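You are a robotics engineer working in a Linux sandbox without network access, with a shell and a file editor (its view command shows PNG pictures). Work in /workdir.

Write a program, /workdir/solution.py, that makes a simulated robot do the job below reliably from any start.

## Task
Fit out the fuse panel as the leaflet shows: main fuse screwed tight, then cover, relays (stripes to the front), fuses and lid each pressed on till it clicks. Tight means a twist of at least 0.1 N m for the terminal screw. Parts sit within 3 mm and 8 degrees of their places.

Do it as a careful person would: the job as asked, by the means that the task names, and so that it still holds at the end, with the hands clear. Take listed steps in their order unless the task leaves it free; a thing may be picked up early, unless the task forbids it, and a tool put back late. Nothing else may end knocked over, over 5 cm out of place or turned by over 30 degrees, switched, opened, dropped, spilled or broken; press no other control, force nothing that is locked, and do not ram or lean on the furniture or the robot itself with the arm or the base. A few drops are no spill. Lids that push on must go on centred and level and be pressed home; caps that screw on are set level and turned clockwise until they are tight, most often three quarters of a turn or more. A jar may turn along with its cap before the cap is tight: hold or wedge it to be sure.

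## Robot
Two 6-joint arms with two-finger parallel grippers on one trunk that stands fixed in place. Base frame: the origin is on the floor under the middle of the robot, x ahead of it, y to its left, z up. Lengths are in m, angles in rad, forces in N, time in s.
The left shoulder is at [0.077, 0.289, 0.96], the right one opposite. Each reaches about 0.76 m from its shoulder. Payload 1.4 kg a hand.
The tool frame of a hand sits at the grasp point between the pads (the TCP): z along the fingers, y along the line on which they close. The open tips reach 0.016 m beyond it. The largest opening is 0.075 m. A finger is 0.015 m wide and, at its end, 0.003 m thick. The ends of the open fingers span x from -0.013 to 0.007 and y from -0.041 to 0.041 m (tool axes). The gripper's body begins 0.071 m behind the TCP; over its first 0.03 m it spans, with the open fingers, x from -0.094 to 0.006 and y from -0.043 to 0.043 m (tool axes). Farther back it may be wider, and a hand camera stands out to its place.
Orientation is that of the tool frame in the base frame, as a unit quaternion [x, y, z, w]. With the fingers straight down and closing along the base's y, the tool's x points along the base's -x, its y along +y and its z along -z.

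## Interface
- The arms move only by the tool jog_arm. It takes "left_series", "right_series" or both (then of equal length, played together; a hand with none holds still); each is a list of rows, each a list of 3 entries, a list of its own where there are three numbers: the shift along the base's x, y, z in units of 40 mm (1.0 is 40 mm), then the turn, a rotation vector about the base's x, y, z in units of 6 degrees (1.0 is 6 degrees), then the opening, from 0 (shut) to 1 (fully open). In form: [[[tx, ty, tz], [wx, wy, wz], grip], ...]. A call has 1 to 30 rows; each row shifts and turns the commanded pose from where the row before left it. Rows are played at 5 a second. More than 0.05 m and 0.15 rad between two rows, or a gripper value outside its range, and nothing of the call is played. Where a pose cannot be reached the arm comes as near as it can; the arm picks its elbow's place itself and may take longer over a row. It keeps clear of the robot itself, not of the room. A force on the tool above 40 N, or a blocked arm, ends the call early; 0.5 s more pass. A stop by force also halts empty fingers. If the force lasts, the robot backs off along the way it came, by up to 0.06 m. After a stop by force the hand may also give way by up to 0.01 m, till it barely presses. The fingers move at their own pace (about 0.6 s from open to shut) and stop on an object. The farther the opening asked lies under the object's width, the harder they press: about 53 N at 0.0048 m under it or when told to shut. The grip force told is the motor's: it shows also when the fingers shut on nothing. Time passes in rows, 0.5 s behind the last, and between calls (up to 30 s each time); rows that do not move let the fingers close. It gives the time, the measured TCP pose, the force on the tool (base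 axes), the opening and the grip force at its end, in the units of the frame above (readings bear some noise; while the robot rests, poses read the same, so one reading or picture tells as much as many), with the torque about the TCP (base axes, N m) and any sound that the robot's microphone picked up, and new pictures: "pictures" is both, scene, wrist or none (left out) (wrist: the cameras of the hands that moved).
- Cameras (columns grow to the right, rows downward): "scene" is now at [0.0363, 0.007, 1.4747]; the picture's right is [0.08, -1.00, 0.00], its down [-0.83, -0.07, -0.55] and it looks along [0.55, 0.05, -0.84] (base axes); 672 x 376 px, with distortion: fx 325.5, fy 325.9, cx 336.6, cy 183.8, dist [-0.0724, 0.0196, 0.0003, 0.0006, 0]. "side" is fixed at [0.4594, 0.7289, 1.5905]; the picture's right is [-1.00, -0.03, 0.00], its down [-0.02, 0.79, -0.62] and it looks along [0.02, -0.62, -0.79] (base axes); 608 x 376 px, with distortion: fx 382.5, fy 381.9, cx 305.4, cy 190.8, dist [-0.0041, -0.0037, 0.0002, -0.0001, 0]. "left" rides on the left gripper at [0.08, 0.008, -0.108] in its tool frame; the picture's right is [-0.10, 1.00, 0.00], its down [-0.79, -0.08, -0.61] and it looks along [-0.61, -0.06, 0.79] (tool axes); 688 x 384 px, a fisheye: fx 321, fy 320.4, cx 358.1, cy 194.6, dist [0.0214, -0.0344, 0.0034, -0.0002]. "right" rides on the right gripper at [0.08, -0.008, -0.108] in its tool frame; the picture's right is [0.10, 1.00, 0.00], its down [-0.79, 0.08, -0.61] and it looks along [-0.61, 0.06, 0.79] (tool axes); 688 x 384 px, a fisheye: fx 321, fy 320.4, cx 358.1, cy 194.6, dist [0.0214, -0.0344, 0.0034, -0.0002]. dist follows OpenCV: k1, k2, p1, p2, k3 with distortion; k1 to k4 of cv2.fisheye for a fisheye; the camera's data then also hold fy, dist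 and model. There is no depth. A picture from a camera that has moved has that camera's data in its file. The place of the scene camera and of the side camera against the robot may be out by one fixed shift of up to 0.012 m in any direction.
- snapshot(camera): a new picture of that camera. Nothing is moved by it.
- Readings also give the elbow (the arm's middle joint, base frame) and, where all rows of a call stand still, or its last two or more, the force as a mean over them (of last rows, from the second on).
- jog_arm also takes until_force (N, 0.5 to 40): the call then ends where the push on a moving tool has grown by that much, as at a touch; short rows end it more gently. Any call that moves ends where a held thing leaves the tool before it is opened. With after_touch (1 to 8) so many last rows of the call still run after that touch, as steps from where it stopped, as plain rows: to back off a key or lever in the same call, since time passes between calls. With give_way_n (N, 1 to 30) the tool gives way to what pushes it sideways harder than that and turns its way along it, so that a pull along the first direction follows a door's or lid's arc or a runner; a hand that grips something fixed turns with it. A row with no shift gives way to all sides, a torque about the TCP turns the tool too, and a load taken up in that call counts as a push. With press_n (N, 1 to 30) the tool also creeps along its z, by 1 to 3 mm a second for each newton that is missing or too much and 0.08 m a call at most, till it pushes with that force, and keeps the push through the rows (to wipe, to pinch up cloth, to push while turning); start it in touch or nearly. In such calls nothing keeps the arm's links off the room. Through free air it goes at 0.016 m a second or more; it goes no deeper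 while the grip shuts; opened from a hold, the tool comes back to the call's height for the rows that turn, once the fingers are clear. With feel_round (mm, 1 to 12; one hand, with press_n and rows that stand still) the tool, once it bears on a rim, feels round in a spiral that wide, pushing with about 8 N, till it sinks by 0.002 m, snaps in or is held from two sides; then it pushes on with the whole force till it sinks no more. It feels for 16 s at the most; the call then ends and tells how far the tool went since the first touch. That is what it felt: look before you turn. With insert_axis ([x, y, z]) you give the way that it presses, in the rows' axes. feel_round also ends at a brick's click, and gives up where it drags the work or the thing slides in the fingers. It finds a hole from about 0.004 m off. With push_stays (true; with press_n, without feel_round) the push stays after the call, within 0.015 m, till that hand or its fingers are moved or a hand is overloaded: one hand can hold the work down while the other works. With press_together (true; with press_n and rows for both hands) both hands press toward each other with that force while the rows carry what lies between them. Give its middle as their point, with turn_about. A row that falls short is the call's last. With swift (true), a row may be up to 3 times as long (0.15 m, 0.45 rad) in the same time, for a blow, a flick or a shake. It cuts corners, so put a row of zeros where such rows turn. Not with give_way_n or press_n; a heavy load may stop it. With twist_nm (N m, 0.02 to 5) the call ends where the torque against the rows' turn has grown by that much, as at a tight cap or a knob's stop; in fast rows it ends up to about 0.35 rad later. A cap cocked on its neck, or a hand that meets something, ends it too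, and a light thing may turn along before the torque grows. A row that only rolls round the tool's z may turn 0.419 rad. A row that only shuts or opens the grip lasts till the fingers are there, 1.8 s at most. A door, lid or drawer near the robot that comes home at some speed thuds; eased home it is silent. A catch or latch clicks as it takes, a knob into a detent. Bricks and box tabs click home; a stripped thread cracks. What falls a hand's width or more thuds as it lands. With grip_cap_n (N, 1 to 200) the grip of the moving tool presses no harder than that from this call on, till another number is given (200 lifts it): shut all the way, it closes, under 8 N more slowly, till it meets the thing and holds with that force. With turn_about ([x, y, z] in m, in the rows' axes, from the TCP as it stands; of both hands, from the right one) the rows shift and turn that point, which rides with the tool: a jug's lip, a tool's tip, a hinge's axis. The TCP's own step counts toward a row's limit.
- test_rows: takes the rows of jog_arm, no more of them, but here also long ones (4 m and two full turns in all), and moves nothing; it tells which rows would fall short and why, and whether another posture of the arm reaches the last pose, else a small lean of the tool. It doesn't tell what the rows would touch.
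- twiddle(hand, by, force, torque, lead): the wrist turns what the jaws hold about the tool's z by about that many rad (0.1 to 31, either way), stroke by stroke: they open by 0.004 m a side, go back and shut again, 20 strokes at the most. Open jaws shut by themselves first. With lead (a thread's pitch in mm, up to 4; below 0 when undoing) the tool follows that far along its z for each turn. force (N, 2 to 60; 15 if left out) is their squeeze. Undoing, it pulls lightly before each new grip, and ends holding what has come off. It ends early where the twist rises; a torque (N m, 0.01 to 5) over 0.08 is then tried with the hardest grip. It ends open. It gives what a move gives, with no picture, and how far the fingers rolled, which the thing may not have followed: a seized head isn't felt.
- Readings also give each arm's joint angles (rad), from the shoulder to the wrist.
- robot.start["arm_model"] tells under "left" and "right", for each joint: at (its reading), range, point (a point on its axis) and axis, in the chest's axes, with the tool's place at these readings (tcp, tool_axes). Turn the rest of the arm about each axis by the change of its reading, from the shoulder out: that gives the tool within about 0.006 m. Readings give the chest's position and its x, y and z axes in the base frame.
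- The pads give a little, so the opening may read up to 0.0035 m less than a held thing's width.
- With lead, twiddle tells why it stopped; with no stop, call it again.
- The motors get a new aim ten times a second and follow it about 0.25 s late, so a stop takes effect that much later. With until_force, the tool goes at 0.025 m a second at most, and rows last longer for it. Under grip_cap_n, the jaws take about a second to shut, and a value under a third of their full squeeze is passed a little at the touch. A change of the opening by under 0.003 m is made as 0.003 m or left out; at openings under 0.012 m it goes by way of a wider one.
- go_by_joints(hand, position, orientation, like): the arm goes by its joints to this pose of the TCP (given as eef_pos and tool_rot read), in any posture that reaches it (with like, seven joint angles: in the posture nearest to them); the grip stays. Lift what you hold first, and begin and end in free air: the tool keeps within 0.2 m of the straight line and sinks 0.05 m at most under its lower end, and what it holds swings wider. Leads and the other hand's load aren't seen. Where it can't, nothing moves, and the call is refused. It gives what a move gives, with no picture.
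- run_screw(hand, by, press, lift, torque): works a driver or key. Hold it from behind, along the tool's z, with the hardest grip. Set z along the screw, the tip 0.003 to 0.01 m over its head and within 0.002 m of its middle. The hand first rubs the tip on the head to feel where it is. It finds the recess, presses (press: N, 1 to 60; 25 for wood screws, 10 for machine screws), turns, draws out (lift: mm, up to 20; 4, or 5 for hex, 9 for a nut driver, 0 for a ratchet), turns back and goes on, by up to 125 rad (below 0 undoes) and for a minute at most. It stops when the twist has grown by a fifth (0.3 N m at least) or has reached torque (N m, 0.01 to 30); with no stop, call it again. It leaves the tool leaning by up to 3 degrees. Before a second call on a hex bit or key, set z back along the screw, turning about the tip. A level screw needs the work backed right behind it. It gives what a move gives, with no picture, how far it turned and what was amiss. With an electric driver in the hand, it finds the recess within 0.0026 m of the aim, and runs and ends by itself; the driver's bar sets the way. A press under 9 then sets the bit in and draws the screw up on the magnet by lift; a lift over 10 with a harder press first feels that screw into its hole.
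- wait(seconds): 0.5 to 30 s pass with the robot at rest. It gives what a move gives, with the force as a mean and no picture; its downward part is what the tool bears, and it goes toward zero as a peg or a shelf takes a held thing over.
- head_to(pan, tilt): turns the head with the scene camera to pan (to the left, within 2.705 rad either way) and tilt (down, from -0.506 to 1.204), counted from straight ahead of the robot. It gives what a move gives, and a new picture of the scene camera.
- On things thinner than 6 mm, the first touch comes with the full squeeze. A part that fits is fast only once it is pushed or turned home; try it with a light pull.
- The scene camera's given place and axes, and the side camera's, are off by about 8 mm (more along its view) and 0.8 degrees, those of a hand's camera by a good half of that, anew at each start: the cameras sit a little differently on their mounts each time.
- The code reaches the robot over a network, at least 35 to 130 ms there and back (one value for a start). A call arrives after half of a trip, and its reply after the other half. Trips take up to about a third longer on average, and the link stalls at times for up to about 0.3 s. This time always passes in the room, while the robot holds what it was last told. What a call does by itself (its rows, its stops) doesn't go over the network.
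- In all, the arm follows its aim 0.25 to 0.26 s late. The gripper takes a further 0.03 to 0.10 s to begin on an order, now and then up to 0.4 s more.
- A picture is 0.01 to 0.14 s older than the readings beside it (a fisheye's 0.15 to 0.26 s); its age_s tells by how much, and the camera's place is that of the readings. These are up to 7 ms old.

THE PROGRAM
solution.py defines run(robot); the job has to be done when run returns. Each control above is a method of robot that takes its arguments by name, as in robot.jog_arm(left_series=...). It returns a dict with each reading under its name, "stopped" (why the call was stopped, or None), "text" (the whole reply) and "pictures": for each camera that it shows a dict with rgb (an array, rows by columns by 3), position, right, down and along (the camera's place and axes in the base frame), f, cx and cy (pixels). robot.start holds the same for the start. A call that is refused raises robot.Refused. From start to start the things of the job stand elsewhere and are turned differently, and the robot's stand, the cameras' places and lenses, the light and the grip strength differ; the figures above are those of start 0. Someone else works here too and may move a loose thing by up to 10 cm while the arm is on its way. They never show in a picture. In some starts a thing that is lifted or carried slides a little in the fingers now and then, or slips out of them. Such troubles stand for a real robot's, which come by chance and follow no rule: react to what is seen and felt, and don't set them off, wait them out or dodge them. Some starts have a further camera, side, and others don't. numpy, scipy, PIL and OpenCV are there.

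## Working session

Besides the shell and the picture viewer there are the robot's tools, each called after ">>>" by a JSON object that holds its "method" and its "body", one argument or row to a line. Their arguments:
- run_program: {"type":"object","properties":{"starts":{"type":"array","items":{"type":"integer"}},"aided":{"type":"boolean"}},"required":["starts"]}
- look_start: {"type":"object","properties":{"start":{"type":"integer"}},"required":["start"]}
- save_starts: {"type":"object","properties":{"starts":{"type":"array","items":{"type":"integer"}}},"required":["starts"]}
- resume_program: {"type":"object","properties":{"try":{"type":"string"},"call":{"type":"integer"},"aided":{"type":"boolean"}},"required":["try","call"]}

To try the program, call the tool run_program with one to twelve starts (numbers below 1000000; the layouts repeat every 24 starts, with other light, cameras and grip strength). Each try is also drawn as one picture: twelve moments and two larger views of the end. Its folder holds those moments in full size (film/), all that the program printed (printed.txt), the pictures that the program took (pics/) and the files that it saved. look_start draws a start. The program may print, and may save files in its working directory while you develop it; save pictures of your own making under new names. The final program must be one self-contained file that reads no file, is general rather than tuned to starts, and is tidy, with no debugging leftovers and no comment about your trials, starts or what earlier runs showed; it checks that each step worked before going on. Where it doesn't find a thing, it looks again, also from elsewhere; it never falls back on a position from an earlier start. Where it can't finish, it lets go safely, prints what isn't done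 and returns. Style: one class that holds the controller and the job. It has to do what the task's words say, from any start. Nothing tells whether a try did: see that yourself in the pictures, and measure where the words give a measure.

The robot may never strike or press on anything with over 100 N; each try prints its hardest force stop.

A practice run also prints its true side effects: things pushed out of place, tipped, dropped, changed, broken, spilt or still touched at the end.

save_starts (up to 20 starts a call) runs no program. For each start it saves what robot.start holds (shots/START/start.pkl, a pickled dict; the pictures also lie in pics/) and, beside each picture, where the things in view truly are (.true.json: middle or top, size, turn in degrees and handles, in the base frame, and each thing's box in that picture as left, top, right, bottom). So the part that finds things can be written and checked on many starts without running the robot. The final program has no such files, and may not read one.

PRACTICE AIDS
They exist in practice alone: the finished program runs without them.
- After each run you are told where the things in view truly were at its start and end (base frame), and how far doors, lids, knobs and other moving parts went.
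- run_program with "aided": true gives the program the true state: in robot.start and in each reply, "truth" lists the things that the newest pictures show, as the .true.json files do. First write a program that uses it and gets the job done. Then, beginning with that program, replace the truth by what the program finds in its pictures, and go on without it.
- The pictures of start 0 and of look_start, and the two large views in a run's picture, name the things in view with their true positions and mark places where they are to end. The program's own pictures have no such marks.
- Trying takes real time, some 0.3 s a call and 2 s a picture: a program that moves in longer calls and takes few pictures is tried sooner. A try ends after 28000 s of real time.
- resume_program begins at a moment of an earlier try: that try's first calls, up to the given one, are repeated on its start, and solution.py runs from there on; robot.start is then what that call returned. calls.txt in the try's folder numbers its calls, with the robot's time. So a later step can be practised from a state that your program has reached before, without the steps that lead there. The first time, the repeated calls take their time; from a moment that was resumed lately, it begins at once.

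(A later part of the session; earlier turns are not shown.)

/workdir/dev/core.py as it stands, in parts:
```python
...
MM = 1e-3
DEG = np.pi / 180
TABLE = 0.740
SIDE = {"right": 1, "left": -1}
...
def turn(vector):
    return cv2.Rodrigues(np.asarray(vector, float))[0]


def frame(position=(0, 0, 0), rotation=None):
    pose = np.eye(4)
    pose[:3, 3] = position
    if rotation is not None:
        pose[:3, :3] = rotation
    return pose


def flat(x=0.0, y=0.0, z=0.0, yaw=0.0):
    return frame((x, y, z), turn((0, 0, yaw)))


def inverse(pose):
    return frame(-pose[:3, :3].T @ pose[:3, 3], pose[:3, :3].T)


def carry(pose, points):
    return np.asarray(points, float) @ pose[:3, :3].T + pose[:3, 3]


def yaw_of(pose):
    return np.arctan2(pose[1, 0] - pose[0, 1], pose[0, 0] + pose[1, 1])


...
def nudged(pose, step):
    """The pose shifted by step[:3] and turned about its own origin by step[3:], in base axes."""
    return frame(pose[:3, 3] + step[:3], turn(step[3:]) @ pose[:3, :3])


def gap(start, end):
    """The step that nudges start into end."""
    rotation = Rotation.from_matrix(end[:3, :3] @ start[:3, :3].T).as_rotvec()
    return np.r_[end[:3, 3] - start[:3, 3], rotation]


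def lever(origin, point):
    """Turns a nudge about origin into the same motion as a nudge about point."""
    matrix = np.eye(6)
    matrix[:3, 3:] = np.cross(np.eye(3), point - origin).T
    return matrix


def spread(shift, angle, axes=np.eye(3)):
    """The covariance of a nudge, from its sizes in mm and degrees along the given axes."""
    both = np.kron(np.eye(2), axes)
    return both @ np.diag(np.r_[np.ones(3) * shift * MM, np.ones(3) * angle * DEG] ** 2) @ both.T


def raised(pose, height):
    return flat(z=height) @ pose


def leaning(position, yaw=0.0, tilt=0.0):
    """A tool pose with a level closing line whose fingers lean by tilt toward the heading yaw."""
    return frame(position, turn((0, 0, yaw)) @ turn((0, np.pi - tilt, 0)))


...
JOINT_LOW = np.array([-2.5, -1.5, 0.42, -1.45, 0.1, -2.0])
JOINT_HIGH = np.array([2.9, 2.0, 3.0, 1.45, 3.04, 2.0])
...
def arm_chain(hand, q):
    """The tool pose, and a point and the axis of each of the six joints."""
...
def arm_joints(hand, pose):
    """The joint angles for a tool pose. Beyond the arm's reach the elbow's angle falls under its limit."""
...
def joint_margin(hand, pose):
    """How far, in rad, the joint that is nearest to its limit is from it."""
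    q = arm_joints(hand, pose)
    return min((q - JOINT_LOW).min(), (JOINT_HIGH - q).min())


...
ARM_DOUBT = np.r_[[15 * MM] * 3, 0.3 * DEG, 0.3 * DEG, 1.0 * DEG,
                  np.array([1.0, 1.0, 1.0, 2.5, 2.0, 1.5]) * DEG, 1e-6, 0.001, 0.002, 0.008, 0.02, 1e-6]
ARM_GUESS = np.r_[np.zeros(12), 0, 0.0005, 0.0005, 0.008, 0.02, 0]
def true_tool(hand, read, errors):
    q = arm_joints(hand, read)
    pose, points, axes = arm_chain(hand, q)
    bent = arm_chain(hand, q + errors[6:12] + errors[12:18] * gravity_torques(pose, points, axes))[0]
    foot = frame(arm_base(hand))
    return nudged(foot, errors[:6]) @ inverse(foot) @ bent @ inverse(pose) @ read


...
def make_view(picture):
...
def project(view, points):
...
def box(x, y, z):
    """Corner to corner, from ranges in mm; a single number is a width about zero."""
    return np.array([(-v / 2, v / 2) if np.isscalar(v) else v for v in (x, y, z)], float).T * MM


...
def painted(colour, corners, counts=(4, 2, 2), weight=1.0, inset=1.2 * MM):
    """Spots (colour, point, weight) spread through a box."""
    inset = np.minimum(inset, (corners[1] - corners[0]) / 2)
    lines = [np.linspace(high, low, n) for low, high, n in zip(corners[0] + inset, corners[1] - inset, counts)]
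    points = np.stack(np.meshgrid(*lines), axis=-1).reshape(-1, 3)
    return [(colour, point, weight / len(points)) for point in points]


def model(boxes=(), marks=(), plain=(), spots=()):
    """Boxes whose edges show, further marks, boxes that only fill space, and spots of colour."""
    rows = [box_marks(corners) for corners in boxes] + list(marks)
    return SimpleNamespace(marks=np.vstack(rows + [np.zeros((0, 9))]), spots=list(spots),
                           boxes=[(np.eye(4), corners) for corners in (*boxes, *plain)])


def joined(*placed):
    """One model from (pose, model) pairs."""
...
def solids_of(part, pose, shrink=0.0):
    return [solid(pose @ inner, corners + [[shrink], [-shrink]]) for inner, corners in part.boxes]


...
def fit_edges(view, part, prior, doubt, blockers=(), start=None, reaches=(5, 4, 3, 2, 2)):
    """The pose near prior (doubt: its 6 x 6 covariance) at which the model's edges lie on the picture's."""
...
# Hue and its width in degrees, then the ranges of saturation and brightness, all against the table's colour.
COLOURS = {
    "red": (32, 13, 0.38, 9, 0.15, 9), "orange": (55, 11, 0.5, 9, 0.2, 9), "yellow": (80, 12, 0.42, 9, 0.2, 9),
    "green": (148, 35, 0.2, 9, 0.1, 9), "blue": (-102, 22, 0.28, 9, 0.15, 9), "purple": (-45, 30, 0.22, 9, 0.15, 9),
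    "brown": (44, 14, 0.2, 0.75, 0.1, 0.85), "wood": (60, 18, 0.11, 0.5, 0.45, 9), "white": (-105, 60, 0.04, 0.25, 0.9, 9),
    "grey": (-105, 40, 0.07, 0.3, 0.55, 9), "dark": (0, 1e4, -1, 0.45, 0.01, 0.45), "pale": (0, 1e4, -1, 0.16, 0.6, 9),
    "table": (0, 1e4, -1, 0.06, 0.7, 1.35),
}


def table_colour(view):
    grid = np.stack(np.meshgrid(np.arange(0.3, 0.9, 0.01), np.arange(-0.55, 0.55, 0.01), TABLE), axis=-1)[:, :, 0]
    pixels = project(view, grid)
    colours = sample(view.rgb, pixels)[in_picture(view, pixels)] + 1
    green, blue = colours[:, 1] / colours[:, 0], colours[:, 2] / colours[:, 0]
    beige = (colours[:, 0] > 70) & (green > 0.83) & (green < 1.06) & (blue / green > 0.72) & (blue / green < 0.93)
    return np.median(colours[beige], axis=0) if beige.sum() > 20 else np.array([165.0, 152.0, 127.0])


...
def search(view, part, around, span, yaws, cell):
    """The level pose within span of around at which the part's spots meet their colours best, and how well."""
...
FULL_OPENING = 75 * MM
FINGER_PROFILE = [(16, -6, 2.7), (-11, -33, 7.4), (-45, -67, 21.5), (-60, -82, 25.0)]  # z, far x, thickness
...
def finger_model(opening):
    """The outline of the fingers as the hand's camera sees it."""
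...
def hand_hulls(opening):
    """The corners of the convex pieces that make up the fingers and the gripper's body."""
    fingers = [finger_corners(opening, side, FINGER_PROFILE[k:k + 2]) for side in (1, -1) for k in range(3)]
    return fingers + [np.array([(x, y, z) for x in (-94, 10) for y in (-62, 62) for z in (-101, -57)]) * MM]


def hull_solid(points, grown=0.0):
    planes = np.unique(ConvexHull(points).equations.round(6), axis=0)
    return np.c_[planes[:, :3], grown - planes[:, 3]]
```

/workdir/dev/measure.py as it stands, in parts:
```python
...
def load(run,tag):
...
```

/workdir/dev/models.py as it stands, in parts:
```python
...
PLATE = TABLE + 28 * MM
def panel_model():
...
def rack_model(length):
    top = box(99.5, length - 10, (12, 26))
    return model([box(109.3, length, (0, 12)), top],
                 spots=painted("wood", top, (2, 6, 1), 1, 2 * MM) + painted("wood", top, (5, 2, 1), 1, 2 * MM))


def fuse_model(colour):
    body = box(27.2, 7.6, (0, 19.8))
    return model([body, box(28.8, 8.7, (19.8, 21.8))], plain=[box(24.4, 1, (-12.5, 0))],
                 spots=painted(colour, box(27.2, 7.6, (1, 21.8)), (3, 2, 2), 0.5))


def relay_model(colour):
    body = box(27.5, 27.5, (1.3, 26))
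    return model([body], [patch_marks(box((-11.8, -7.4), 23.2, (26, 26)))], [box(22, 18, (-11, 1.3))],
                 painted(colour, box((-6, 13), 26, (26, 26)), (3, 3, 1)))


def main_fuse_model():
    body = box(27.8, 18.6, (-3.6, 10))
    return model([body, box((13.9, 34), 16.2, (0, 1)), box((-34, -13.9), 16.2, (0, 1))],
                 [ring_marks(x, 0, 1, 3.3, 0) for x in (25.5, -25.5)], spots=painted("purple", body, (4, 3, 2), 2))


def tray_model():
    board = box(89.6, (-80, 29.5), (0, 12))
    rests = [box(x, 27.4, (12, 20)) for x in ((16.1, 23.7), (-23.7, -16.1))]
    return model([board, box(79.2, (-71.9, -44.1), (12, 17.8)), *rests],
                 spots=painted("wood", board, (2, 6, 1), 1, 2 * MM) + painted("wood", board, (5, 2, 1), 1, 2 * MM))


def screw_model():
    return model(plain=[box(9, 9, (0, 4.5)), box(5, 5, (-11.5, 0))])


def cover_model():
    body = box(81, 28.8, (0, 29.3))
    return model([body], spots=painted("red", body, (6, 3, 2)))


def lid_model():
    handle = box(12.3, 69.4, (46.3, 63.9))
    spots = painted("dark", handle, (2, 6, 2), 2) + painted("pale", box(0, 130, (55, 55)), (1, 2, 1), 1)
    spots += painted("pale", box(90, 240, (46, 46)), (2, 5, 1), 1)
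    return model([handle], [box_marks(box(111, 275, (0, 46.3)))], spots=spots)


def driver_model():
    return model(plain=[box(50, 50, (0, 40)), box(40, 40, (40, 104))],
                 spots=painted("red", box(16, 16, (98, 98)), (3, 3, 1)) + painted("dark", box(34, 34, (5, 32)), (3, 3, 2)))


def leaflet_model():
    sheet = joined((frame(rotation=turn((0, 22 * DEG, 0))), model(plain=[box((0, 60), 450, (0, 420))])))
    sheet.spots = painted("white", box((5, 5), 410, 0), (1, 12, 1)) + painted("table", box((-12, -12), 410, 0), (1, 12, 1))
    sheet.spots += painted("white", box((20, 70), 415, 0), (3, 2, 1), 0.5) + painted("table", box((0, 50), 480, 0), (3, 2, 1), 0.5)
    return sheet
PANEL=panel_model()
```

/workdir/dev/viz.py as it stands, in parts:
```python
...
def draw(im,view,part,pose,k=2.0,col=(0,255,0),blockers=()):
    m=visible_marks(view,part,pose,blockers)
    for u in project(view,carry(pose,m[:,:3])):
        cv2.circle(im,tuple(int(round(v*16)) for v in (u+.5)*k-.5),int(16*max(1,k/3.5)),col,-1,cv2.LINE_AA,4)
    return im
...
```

```bash
cd /workdir; python - <<'E'
s=open('dev/core.py').read()
a=s.index('COLOURS = {'); b=s.index('def table_colour')
s=s[:a]+'''COLOURS = {
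    "red": (31, 13, 0.35, 9, 0.15, 9), "orange": (57, 11, 0.45, 9, 0.2, 9), "yellow": (80, 12, 0.25, 9, 0.2, 9),
    "green": (148, 35, 0.2, 9, 0.1, 9), "blue": (-102, 20, 0.25, 9, 0.15, 9), "purple": (-52, 28, 0.18, 9, 0.15, 9),
    "brown": (42, 20, 0.09, 0.7, 0.1, 0.85), "wood": (59, 22, 0.08, 0.42, 0.45, 9),
    "white": (-105, 60, 0.035, 0.22, 0.9, 9), "grey": (-105, 35, 0.07, 0.28, 0.75, 9),
    "slate": (-105, 45, 0.05, 0.3, 0.12, 0.72), "dark": (0, 1e4, -1, 0.45, 0.01, 0.66),
    "tint": (-120, 80, 0.008, 0.075, 0.6, 1.15), "table": (0, 1e4, -1, 0.04, 0.75, 1.35),
}


'''+s[b:]
s+='''

def hand_points(opening):
    """Points all over the fingers, the gripper, the wrist and the camera, and the room that each of them wants."""
    points = []
    for z in (16, 14, 12, 9, 6, 2, -3, -11, -22, -34, -45, -60):
        far, thick = (np.interp(-z, [-row[0] for row in FINGER_PROFILE], [row[k] for row in FINGER_PROFILE]) for k in (1, 2))
        points += [(x, side * (opening / MM / 2 + y), z) for side in (1, -1) for x in np.linspace(far, 6, 6)
                   for y in (0, thick)]
    points += [(x, y, z) for x in np.linspace(-94, 10, 5) for y in np.linspace(-62, 62, 6) for z in (-60, -100)]
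    points += [(-44 + 46 * np.cos(a), 46 * np.sin(a), z) for a in np.arange(8) * np.pi / 4 for z in (-135, -170, -205)]
    points += [(x, y, z) for x in (72, 86, 100) for y in (-22, 0, 22) for z in (-102, -116, -130)]
    points += [(x, 0, -120) for x in (20, 35, 50, 65)]
    points = np.array(points) * MM
    return points, np.clip((-points[:, 2] - 10 * MM) * 0.08, 0, 7 * MM)


def box_points(part):
    return np.array([carry(inner, point) for inner, corners in part.boxes
                     for _, point, _ in painted(None, corners, np.ceil((corners[1] - corners[0]) / 0.02).astype(int) + 1, inset=0)])


def distances(points, boxes):
    """How far each point is from the table and the nearest of the (pose, corners) boxes; below zero inside."""
    poses, corners = (np.array(column) for column in zip(*boxes))
    local = np.einsum("bpi,bij->bpj", points - poses[:, None, :3, 3], poses[:, :3, :3])
    outside = np.maximum(corners[:, None, 0] - local, local - corners[:, None, 1])
    away = np.linalg.norm(np.maximum(outside, 0), axis=2) + np.minimum(outside.max(2), 0)
    return np.minimum(away.min(0), points[:, 2] - TABLE)


def straight(start, end, step=0.03, angle=0.12):
    change = gap(start, end)
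    count = int(max(np.linalg.norm(change[:3]) / step, np.linalg.norm(change[3:]) / angle)) + 1
    return [nudged(start, change * k / count) for k in range(1, count + 1)]


def within_limits(hand, pose):
    return np.clip(arm_joints(hand, pose), JOINT_LOW + 0.03, JOINT_HIGH - 0.03)


def swept(hand, start, end):
    """The poses, a row apart, on the way along which all joints turn evenly."""
    first, last = within_limits(hand, start), within_limits(hand, end)
    for count in range(1, 200):
        poses = [arm_chain(hand, first + (last - first) * k / count)[0] for k in range(count + 1)]
        steps = np.array([gap(a, b) for a, b in zip(poses, poses[1:])])
        if np.linalg.norm(steps[:, :3], axis=1).max() < 0.036 and np.linalg.norm(steps[:, 3:], axis=1).max() < 0.125:
            return poses[1:]
'''
open('dev/core.py','w').write(s)
s=open('dev/models.py').read()
s=s.replace('''    spots = painted("dark", handle, (2, 6, 2), 2) + painted("pale", box(0, 130, (55, 55)), (1, 2, 1), 1)
    spots += painted("pale", box(90, 240, (46, 46)), (2, 5, 1), 1)
''','''    spots = painted("slate", box(12.3, 69.4, (60, 60)), (2, 6, 1), 2) + painted("tint", box(0, 110, (60, 60)), (1, 2, 1))
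    spots += painted("tint", box(90, 240, (46, 46)), (4, 6, 1)) + painted("table", box(170, 330, (25, 25)), (2, 5, 1))
''')
s=s.replace('''spots=painted("red", box(16, 16, (98, 98)), (3, 3, 1)) + painted("dark", box(34, 34, (5, 32)), (3, 3, 2)))''','''spots=painted("red", box(16, 16, (98, 98)), (3, 3, 1), 2) + painted("dark", box(34, 34, (5, 32)), (3, 3, 2)))''')
s=s.replace("box((0, 60), 450, (0, 420))","box((0, 60), 440, (0, 340))").replace("PANEL=panel_model()\n","")
open('dev/models.py','w').write(s)
E
cat > dev/ctl.py <<'E'
from models import *

CAMERA_MOUNT = {"right": frame((0.0800, -0.0077, -0.1070), turn((-0.534, -0.484, 1.4157))),
                "left": frame((0.0800, 0.0078, -0.1060), turn((-0.496, -0.547, 1.6020)))}
JITTER = spread(0.8, 0.17)
FUSE_RACK = (("orange", "green", "orange", "yellow"), ("yellow", "blue", "green", "red"))
RELAY_RACK = (("white", "blue"), ("white", "brown"))


class Trouble(Exception):
    pass


class Base:
    def __init__(self, robot):
        self.robot = robot
        self.now = robot.start
        self.grip = {hand: 1.0 for hand in SIDE}
        self.errors = {hand: ARM_GUESS.copy() for hand in SIDE}
        self.doubt = {hand: np.diag(ARM_DOUBT ** 2) for hand in SIDE}
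        self.local = {hand: np.eye(4) for hand in SIDE}
        self.mount = dict(CAMERA_MOUNT)
        self.things = {}
        self.add("panel", panel_model(), at=flat(z=PLATE))
        for name, part in (("fuse rack", rack_model(159.3)), ("relay rack", rack_model(119.6)), ("tray", tray_model()),
                           ("cover", cover_model()), ("lid", lid_model()), ("screwdriver", driver_model()),
                           ("leaflet", leaflet_model())):
            self.add(name, part, at=flat(z=TABLE))
        self.add("main fuse", main_fuse_model(), "tray", flat(0, 0, 20 * MM))
        for k, x in enumerate((22, -22)):
            self.add(f"screw {k}", screw_model(), "tray", flat(x * MM, -58 * MM, 23.5 * MM))
        for r, row in enumerate(FUSE_RACK):
            for c, colour in enumerate(row):
                self.add(f"fuse {r}{c}", fuse_model(colour), "fuse rack", flat(0.024 - 0.048 * r, 0.054 - 0.036 * c, 0.026))
        for r, row in enumerate(RELAY_RACK):
            for c, colour in enumerate(row):
                self.add(f"relay {r}{c}", relay_model(colour), "relay rack", flat(0.026 - 0.052 * r, 0.03 - 0.06 * c, 0.026, c * (2 * r - 1) * np.pi / 2))

    def note(self, *words):
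        pass

    # ------------------------------------------------------------ what is where
    def add(self, name, part, on=None, at=None):
        self.things[name] = SimpleNamespace(name=name, model=part, on=on, at=at)

    def pose(self, name):
        if name is None or name in SIDE:
            return np.eye(4) if name is None else self.tool(name)
        return self.pose(self.things[name].on) @ self.things[name].at

    def root(self, name):
        on = self.things[name].on
        return name if on is None or on in SIDE else self.root(on)

    def attach(self, name, on, pose=None):
        thing = self.things[name]
        thing.on, thing.at = on, inverse(self.pose(on)) @ (self.pose(name) if pose is None else pose)

    def assembly(self, name, without=()):
        return joined((np.eye(4), self.things[name].model), *[(thing.at, self.assembly(thing.name, without))
                      for thing in self.things.values() if thing.on == name and thing.name not in without])

    def held(self, hand):
        return next((thing for thing in self.things.values() if thing.on == hand), None)

    def obstacles(self, without=()):
        boxes = [(self.pose(name) @ inner, corners) for name, thing in self.things.items()
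                 if thing.on not in SIDE and name not in without for inner, corners in thing.model.boxes]
        if self.things["lid"].on not in SIDE and "lid" not in without:
            boxes.append((self.pose("lid"), box(111, 275, (0, 46.3))))
        return boxes

    # ------------------------------------------------------------ the arms
    def reading(self, hand):
        return frame(self.now[f"{hand}_eef_pos"], Rotation.from_quat(self.now[f"{hand}_tool_rot"]).as_matrix())

    def opening(self, hand):
        return self.now[f"{hand}_opening"]

    def tool(self, hand):
        return self.local[hand] @ true_tool(hand, self.reading(hand), self.errors[hand])

    def as_read(self, hand, goal):
        """What the arm reads when its tool is truly at goal."""
        goal = read = inverse(self.local[hand]) @ goal
        for _ in range(4):
            read = nudged(read, gap(true_tool(hand, read, self.errors[hand]), goal))
        return read

    def play(self, hand, poses, still=0, grips=None, **options):
        """Takes the hand from where it is through poses (as read), one a row."""
        poses = [self.reading(hand), *poses]
        steps = [gap(a, b) for a, b in zip(poses, poses[1:])] + [np.zeros(6)] * still
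        grips = grips or [self.grip[hand]] * len(steps)
        rows = [[(step[:3] / 0.04).tolist(), (step[3:] / (6 * DEG)).tolist(), float(grip)] for step, grip in zip(steps, grips)]
        self.grip[hand] = grips[-1]
        pictures = {"pictures": options.pop("pictures")} if "pictures" in options else {}
        while rows:
            batch, rows = rows[:30], rows[30:]
            self.now = self.robot.jog_arm(**{f"{hand}_series": batch}, **options, **({} if rows else pictures))
            if self.now["stopped"]:
                break
        return self.now["stopped"]

    def set_opening(self, hand, opening):
        self.grip[hand] = float(np.clip(opening / FULL_OPENING, 0, 1))
        self.play(hand, [], 2)

    def move(self, hand, goal, step=0.02, **options):
        return self.play(hand, straight(self.reading(hand), self.as_read(hand, goal), step), **options)

    def settle(self, hand, goal, within=0.3 * MM, tries=6):
        """Repeats the last bit of a move, which the joints' friction leaves undone."""
        tip = np.array([0, 0, 0.016])
        for _ in range(tries):
            miss = gap(self.tool(hand) @ frame(tip), goal @ frame(tip))
            self.note("settle", miss[:3] / MM, miss[3:] / DEG)
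            if np.linalg.norm(miss[:3]) < within and np.linalg.norm(miss[3:]) < within * 25:
                return True
            self.move(hand, goal)
        return False

    def clearance(self, hand, tools, opening, boxes, load=None):
        points, room = hand_points(opening)
        if load is not None:
            extra = carry(load.at, box_points(load.model))
            points, room = np.vstack([points, extra]), np.r_[room, np.zeros(len(extra))]
        return min((distances(carry(tool, points), boxes) - room).min() for tool in tools)

    def travel(self, hand, goal):
        """Goes to goal over the top of whatever is in the way."""
        start, end, boxes = self.reading(hand), self.as_read(hand, goal), self.obstacles()
        best = None
        for lift in (0, 0.015, 0.03, 0.05, 0.075, 0.1, 0.13):
            height = min(start[2, 3], end[2, 3]) + lift
            up, down = (raised(pose, max(height - pose[2, 3], 0)) for pose in (start, end))
            across = swept(hand, up, down)
            truly = [true_tool(hand, pose, self.errors[hand]) for pose in across]
            tools = [pose for a, b in zip(truly, truly[1:]) for pose in straight(a, b, 0.012)] or truly
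            room = self.clearance(hand, tools, max(self.opening(hand), self.grip[hand] * FULL_OPENING), boxes, self.held(hand))
            if best is None or room > best[0]:
                best = room, straight(start, up) * (up[2, 3] > start[2, 3]) + across + straight(down, end) * (down[2, 3] > end[2, 3])
            if room > 0.02:
                break
        self.note("travel room", best[0] / MM, "lift", lift)
        path = [start]
        for pose in best[1]:
            path += straight(path[-1], arm_chain(hand, within_limits(hand, pose))[0], 0.045, 0.14)
        if self.play(hand, path[1:]):
            raise Trouble(f"the {hand} arm was stopped on its way: {self.now['stopped']}")

    def park(self, hand):
        goal = leaning((0.25, -0.47 * SIDE[hand], 0.97))
        self.travel(hand, goal)

    # ------------------------------------------------------------ seeing
    def wrist_view(self, hand):
        self.play(hand, [], 1, pictures="wrist")
        view = make_view(self.now["pictures"][hand])
        view.hand, view.read, view.opening = hand, self.reading(hand), self.opening(hand)
        self.aim_view(view, self.tool(hand))
        hulls = hand_hulls(view.opening)
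        view.shade = np.zeros(view.rgb.shape[:2], np.float32)
        for hull in hulls:
            self.shade(view, carry(self.tool(hand), hull))
        return view

    def aim_view(self, view, tool):
        view.pose = tool @ self.mount[view.hand]
        view.blockers = [hull_solid(carry(tool, hull), 0.8 * MM) for hull in hand_hulls(view.opening)]

    def shade(self, view, points):
        middles = (points[:, None] + points[None]).reshape(-1, 3) / 2
        cv2.fillConvexPoly(view.shade, cv2.convexHull(np.round(project(view, middles)).astype(np.int32)), 1.0)

    def find_mount(self, hand):
        """Finds where the hand's camera truly sits, from the outline of the fingers in its pictures."""
        tool, doubt, found = np.eye(4), spread(6, 0.5), 0
        for opening in (0.075, 0.04, 0.02, 0.06, 0.03):
            self.set_opening(hand, opening)
            view = self.wrist_view(hand)
            view.pose, view.blockers = CAMERA_MOUNT[hand], []
            shifts = [(0, 0, 0)] if found else [(0, 0, 0), *(np.vstack([np.eye(3), -np.eye(3)]) * 7 * MM)]
            fits = [fit_edges(view, finger_model(view.opening), tool, doubt, start=frame(shift) @ tool,
                              reaches=(4, 3, 2, 2) if found else (14, 10, 7, 5, 3, 2, 2)) for shift in shifts]
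            fit = max(fits, key=lambda fit: fit.match)
            self.note("mount", hand, fit.match, gap(np.eye(4), fit.pose) / MM)
            if fit.match > 0.65:
                tool, doubt, found = fit.pose, np.linalg.inv(np.linalg.inv(doubt) + fit.information), found + 1
            if found == 2:
                self.mount[hand] = inverse(tool) @ CAMERA_MOUNT[hand]
                return
        raise Trouble(f"the {hand} camera does not show the fingers")

    def survey(self):
        self.now = self.robot.head_to(pan=0.0, tilt=0.95)
        view = make_view(self.now["pictures"]["scene"])
        view.shade = np.zeros(view.rgb.shape[:2], np.float32)
        for name in ("panel", "leaflet", "screwdriver", "fuse rack", "relay rack", "tray", "cover", "lid"):
            thing, part = self.things[name], self.assembly(name)
            yaws = np.arange(-30, 31, 2) if name in ("panel", "leaflet") else np.arange(-180, 180, 6)
            pose, score = search(view, part, flat(0.58, 0, thing.at[2, 3]), np.array([0.33, 0.56]), yaws * DEG, 3 * MM)
            self.note("survey", name, pose[:2, 3], yaw_of(pose) / DEG, score)
            thing.at = pose
            for inner, corners in part.boxes:
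                self.shade(view, carry(pose @ inner, np.array(np.meshgrid(*corners.T)).reshape(3, -1).T))

    def blockers(self, without):
        return [planes for name, thing in self.things.items() if name not in without and self.root(name) not in without
                and name not in ("leaflet",) for planes in solids_of(thing.model, self.pose(name), -0.5 * MM)]

    def locate(self, view, name, without=(), span=None):
        """Fits a thing that stands on the table to a hand's picture, and learns from it how the arm errs."""
        hand, thing, part = view.hand, self.things[name], self.assembly(name, without)
        errors, before = self.errors[hand], self.local[hand]
        self.local[hand] = np.eye(4)
        tool = true_tool(hand, view.read, errors)
        self.aim_view(view, tool)
        slopes = np.array([gap(tool, true_tool(hand, view.read, errors + 1e-6 * row)) / 1e-6 for row in np.eye(len(errors))]).T
        blockers = self.blockers([name]) + [planes for other in without for planes in solids_of(self.things[other].model, self.pose(other), -1 * MM)]
        starts = [(thing.at, (5, 4, 3, 2, 2))]
        if span:
            yaws = yaw_of(thing.at) + (np.arange(-6, 7, 2) if name == "panel" else np.arange(-45, 46, 5)) * DEG
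            for height in (-0.012, 0, 0.012) if name == "panel" else (0,):
                starts.append((search(view, part, raised(thing.at, height), span, yaws, 2 * MM)[0], (12, 9, 6, 4, 3, 2, 2)))
        best = None
        for start, reaches in starts:
            prior = thing.at if name == "panel" else start
            over = lever(tool[:3, 3], prior[:3, 3])
            doubt = over @ (slopes @ self.doubt[hand] @ slopes.T + JITTER) @ over.T
            if name != "panel":
                doubt += spread(np.array([6, 6, 0.2]), np.array([0.1, 0.1, 4]))
            fit = fit_edges(view, part, prior, doubt, blockers, start, reaches)
            if best is None or fit.count * fit.match > best[0].count * best[0].match:
                best = fit, prior, over, doubt
        fit, prior, over, doubt = best
        self.note("locate", name, fit.match, fit.count, gap(thing.at, fit.pose)[:3] / MM, gap(thing.at, fit.pose)[3:] / DEG)
        self.shown(view, part, fit.pose, blockers)
        if fit.match < 0.5 or fit.count < 30:
            self.local[hand] = before
            self.aim_view(view, self.tool(hand))
            return False
        gain = self.doubt[hand] @ (over @ slopes).T @ np.linalg.inv(doubt)
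        self.errors[hand] = errors - gain @ gap(prior, fit.pose)
        self.doubt[hand] = self.doubt[hand] - gain @ (doubt - np.linalg.inv(np.linalg.inv(doubt) + fit.information)) @ gain.T
        seen = true_tool(hand, view.read, self.errors[hand]) @ inverse(tool) @ fit.pose
        if name != "panel":
            thing.at = flat(seen[0, 3], seen[1, 3], thing.at[2, 3], yaw_of(seen))
        self.local[hand] = thing.at @ inverse(seen)
        self.aim_view(view, self.tool(hand))
        return True

    def shown(self, view, part, pose, blockers=()):
        pass

    def reachable(self, hand, goal):
        return joint_margin(hand, self.as_read(hand, goal))

    def learn_arm(self, hand):
        """Looks at the panel from a few sides."""
        panel, side, learnt = self.pose("panel"), SIDE[hand], 0
        for x, y, z, heading, tilt in ((-30, 20, 140, 10, 10), (-10, 40, 90, 45, 25), (-10, 60, 70, -25, 30), (0, 20, 60, 20, 45),
                                       (-60, 0, 170, 0, 15), (-40, 80, 110, 30, 20), (-20, 0, 100, 0, 30)):
            place = carry(panel, np.array([x, -side * y, z]) * MM)
            goal = next((pose for pose in (leaning(place, side * heading * DEG, (tilt + more) * DEG) for more in range(0, 40, 5))
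                         if self.reachable(hand, pose) > 0.1), None)
            if goal is None:
                continue
            self.travel(hand, goal)
            learnt += self.locate(self.wrist_view(hand), "panel", span=0.05 if learnt < 2 else None)
            if learnt == 4:
                return
        raise Trouble(f"the {hand} camera does not find the panel")
E
cat > dev/hook.py <<'E'
import sys, os, pickle, time, traceback
from viz import *
np.set_printoptions(linewidth=220,suppress=True,precision=2,floatmode='fixed')
class Spy:
    def __init__(s,robot,owner): s._r=robot; s.start=robot.start; s.Refused=robot.Refused; s.n=0; s.owner=owner
    def __getattr__(s,k):
        f=getattr(s._r,k)
        def g(**kw):
            r=f(**kw)
            if k!='test_rows': s.n+=1
            s.owner.called(k,kw,r); return r
        return g
def fmt(w):
    if isinstance(w,(float,np.floating)): return f'{w:.2f}' if abs(w)>=0.1 or w==0 else f'{w:.4f}'
    return str(w)
class Debug:
    verbose=True
    def begin(s,robot):
        s.robot=Spy(robot,s); s.views=0; s.truth={}; s.tag=''; s.t0=time.time()
    def note(s,*w):
        with open('dbg.txt','a') as f: print(f'[{s.robot.n}]',*[fmt(x) for x in w],file=f)
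    def called(s,k,kw,r):
        extra=[l for l in r['text'].split('\n') if not l.startswith(('left_','right_','chest','head','t:','truth')) and 'joints allow' not in l and l.strip()]
        if extra or r.get('stopped'): s.note('   <<',k,r.get('t'),r.get('stopped') or '',' | '.join(extra)[:400])
        for t in r.get('truth') or []: s.truth[(t['name'],)]=t
        s.last_truth=r.get('truth') or getattr(s,'last_truth',[])
        with open('replies.pkl','ab') as f: pickle.dump((s.robot.n,k,kw,{a:b for a,b in r.items() if a!='pictures'}),f)
    def wrist_view(s,hand):
        v=super().wrist_view(hand); v.n=s.robot.n
        os.makedirs('v',exist_ok=True)
        pic=dict(s.now['pictures'][hand]); 
        pickle.dump((hand,dict(s.now,pictures={hand:pic}),s.state()),open(f'v/{v.n:04d}.pkl','wb'))
        return v
    def shown(s,view,part,pose,blockers=()):
        if not hasattr(view,'im'): view.im=up(view,2,1.15)
        if len(part.marks): draw(view.im,view,part,pose,2,blockers=blockers)
        os.makedirs('v',exist_ok=True)
        cv2.imwrite(f'v/{getattr(view,"n",s.robot.n):04d}.jpg',(view.im[::-1,::-1] if view.fisheye else view.im)[:,:,::-1],[1,88])
    def state(s):
        d={k:v for k,v in s.__dict__.items() if k not in('robot','now','things','t0')}
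        d['things']={k:{a:b for a,b in t.__dict__.items() if a!='model'} for k,t in s.things.items()}
        return d
    def restore(s,d):
        d=dict(d); T=d.pop('things'); s.__dict__.update(d)
        for k,t in T.items(): s.things[k].__dict__.update(t)
    def checkpoint(s,name):
        pickle.dump((s.robot.n,s.state()),open(f'ck_{name}.pkl','wb')); s.note('CHECKPOINT',name,'call',s.robot.n,'t',s.now['t'],'real',time.time()-s.t0)
    def resume(s,run,name):
        n,d=pickle.load(open(f'/workdir/runs/{run}/ck_{name}.pkl','rb')); s.restore(d); s.robot.n=n
    def tell(s,*names):
        for t in s.last_truth:
            if any(n in t['name'] for n in names): s.note('   truth',t['name'],t['centre'],'yaw',t['yaw'],'tilt',t['tilt'],t['foot_top_z'])
    def force(s,hand,label=''):
        r=s.now; T=inverse(s.pose('panel'))@s.tool(hand)
        s.note(label,'t',r['t'],'tip',carry(T,[0,0,0.016])*1e3,'F',np.array(r.get(hand+'_mean force',r[hand+'_contact_force'])),'M',np.array(r[hand+'_ft_torque']),'open',r[hand+'_opening']*1e3,r[hand+'_finger_force'])
E
cat > solution.py <<'E'
import sys; sys.path.insert(0,'/workdir/dev')
from ctl import *
from hook import *
class X(Debug,Base): pass
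def run(robot):
    s=X(robot); s.begin(robot)
    try:
        for h in SIDE:
            s.play(h,swept(h,s.reading(h),leaning((0.25,-0.47*SIDE[h],0.97))))
        s.survey()
        for h in SIDE: s.find_mount(h)
        for h in ('left','right'):
            s.set_opening(h,0.03); s.learn_arm(h)
            if h=='left': s.park(h)
        s.checkpoint('learnt')
        h='right'; s.set_opening(h,0)
        P=s.pose('panel')
        rng=np.random.default_rng(0)
        for k in range(4):
            G=P@leaning((rng.uniform(-.02,.02),rng.uniform(-.06,0),0.04),0,30*DEG)
            s.move(h,G); s.settle(h,G,0.1*MM,7); s.locate(s.wrist_view(h),'panel')
        # stiffness
        for heading,tilt in((0,30),(50,15)):
            G=P@leaning((0,0,0),heading*DEG,tilt*DEG)@frame((-0.006,0,-0.016)); G=raised(G,0.003)
            s.travel(h,raised(G,0.02)); s.move(h,G); s.settle(h,G); s.locate(s.wrist_view(h),'panel'); s.force(h,'start')
            for k in range(9):
                s.play(h,[raised(s.reading(h),-0.002)],3); s.force(h,f'down {k}')
                if k%2==0: s.locate(s.wrist_view(h),'panel')
                if s.now['stopped'] or s.now[h+'_mean force'][2]>25 if h+'_mean force' in s.now else 0: break
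            s.play(h,straight(s.reading(h),raised(s.reading(h),0.04)))
    except Exception: s.note(traceback.format_exc()); raise
E
```

```text
(no output)
```

>>> {"method": "run_program", "body": {
  "starts": [16],
  "aided": true
}}

```text
start 16: the program crashed; ended at 17 s after 12 calls; force stops 0; side effects: none; picture: runs/009_start16/film.png
truly, at the start (base frame, m): main fuse middle [0.581, -0.187, 0.763], turned -81.0 degrees; green fuse middle [0.44, 0.332, 0.771], turned -91.0 degrees; yellow fuse middle [0.393, 0.369, 0.771], turned -91.0 degrees; red fuse middle [0.391, 0.261, 0.771], turned -91.0 degrees; orange fuse middle [0.439, 0.296, 0.771], turned -91.0 degrees; blue fuse middle [0.392, 0.333, 0.771], turned -91.0 degrees; orange fuse middle [0.441, 0.368, 0.771], turned -91.0 degrees; yellow fuse middle [0.439, 0.26, 0.771], turned -91.0 degrees; green fuse middle [0.391, 0.297, 0.771], turned -91.0 degrees; blue relay middle [0.372, -0.259, 0.773], turned -172.0 degrees; white relay middle [0.312, -0.206, 0.773], turned -82.0 degrees; white relay middle [0.363, -0.199, 0.773], turned -82.0 degrees; brown relay middle [0.32, -0.266, 0.773], turned 8.0 degrees; terminal screw middle [0.611, -0.241, 0.76], turned -81.0 degrees; terminal cover middle [0.571, -0.374, 0.755], turned 52.0 degrees; fuse panel lid middle [0.555, 0.327, 0.772], turned -95.0 degrees
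truly, at the end (base frame, m): main fuse middle [0.581, -0.187, 0.763], turned -81.0 degrees; green fuse middle [0.44, 0.332, 0.771], turned -91.0 degrees; yellow fuse middle [0.393, 0.369, 0.771], turned -91.0 degrees; red fuse middle [0.391, 0.261, 0.771], turned -91.0 degrees; orange fuse middle [0.439, 0.296, 0.771], turned -91.0 degrees; blue fuse middle [0.392, 0.333, 0.771], turned -91.0 degrees; orange fuse middle [0.441, 0.368, 0.771], turned -91.0 degrees; yellow fuse middle [0.439, 0.26, 0.771], turned -91.0 degrees; green fuse middle [0.391, 0.297, 0.771], turned -91.0 degrees; blue relay middle [0.372, -0.259, 0.773], turned -172.0 degrees; white relay middle [0.312, -0.206, 0.773], turned -82.0 degrees; white relay middle [0.363, -0.199, 0.773], turned -82.0 degrees; brown relay middle [0.32, -0.266, 0.773], turned 8.0 degrees; terminal screw middle [0.611, -0.241, 0.76], turned -81.0 degrees; terminal cover middle [0.571, -0.374, 0.755], turned 52.0 degrees; fuse panel lid middle [0.555, 0.327, 0.772], turned -95.0 degrees
Traceback (most recent call last):
  File "solution.py", line 13, in run
    s.set_opening(h,0.03); s.learn_arm(h)
                           ~~~~~~~~~~~^^^
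  File "/workdir/dev/ctl.py", line 269, in learn_arm
    self.travel(hand, goal)
    ~~~~~~~~~~~^^^^^^^^^^^^
  File "/workdir/dev/ctl.py", line 142, in travel
    best = room, straight(start, up) * (up[2, 3] > start[2, 3]) + across + straight(down, end) * (down[2, 3] > end[2, 3])
                 ~~~~~~~~~~~~~~~~~~~~^~~~~~~~~~~~~~~~~~~~~~~~~~
TypeError: can't multiply sequence by non-int of type 'numpy.bool'
```

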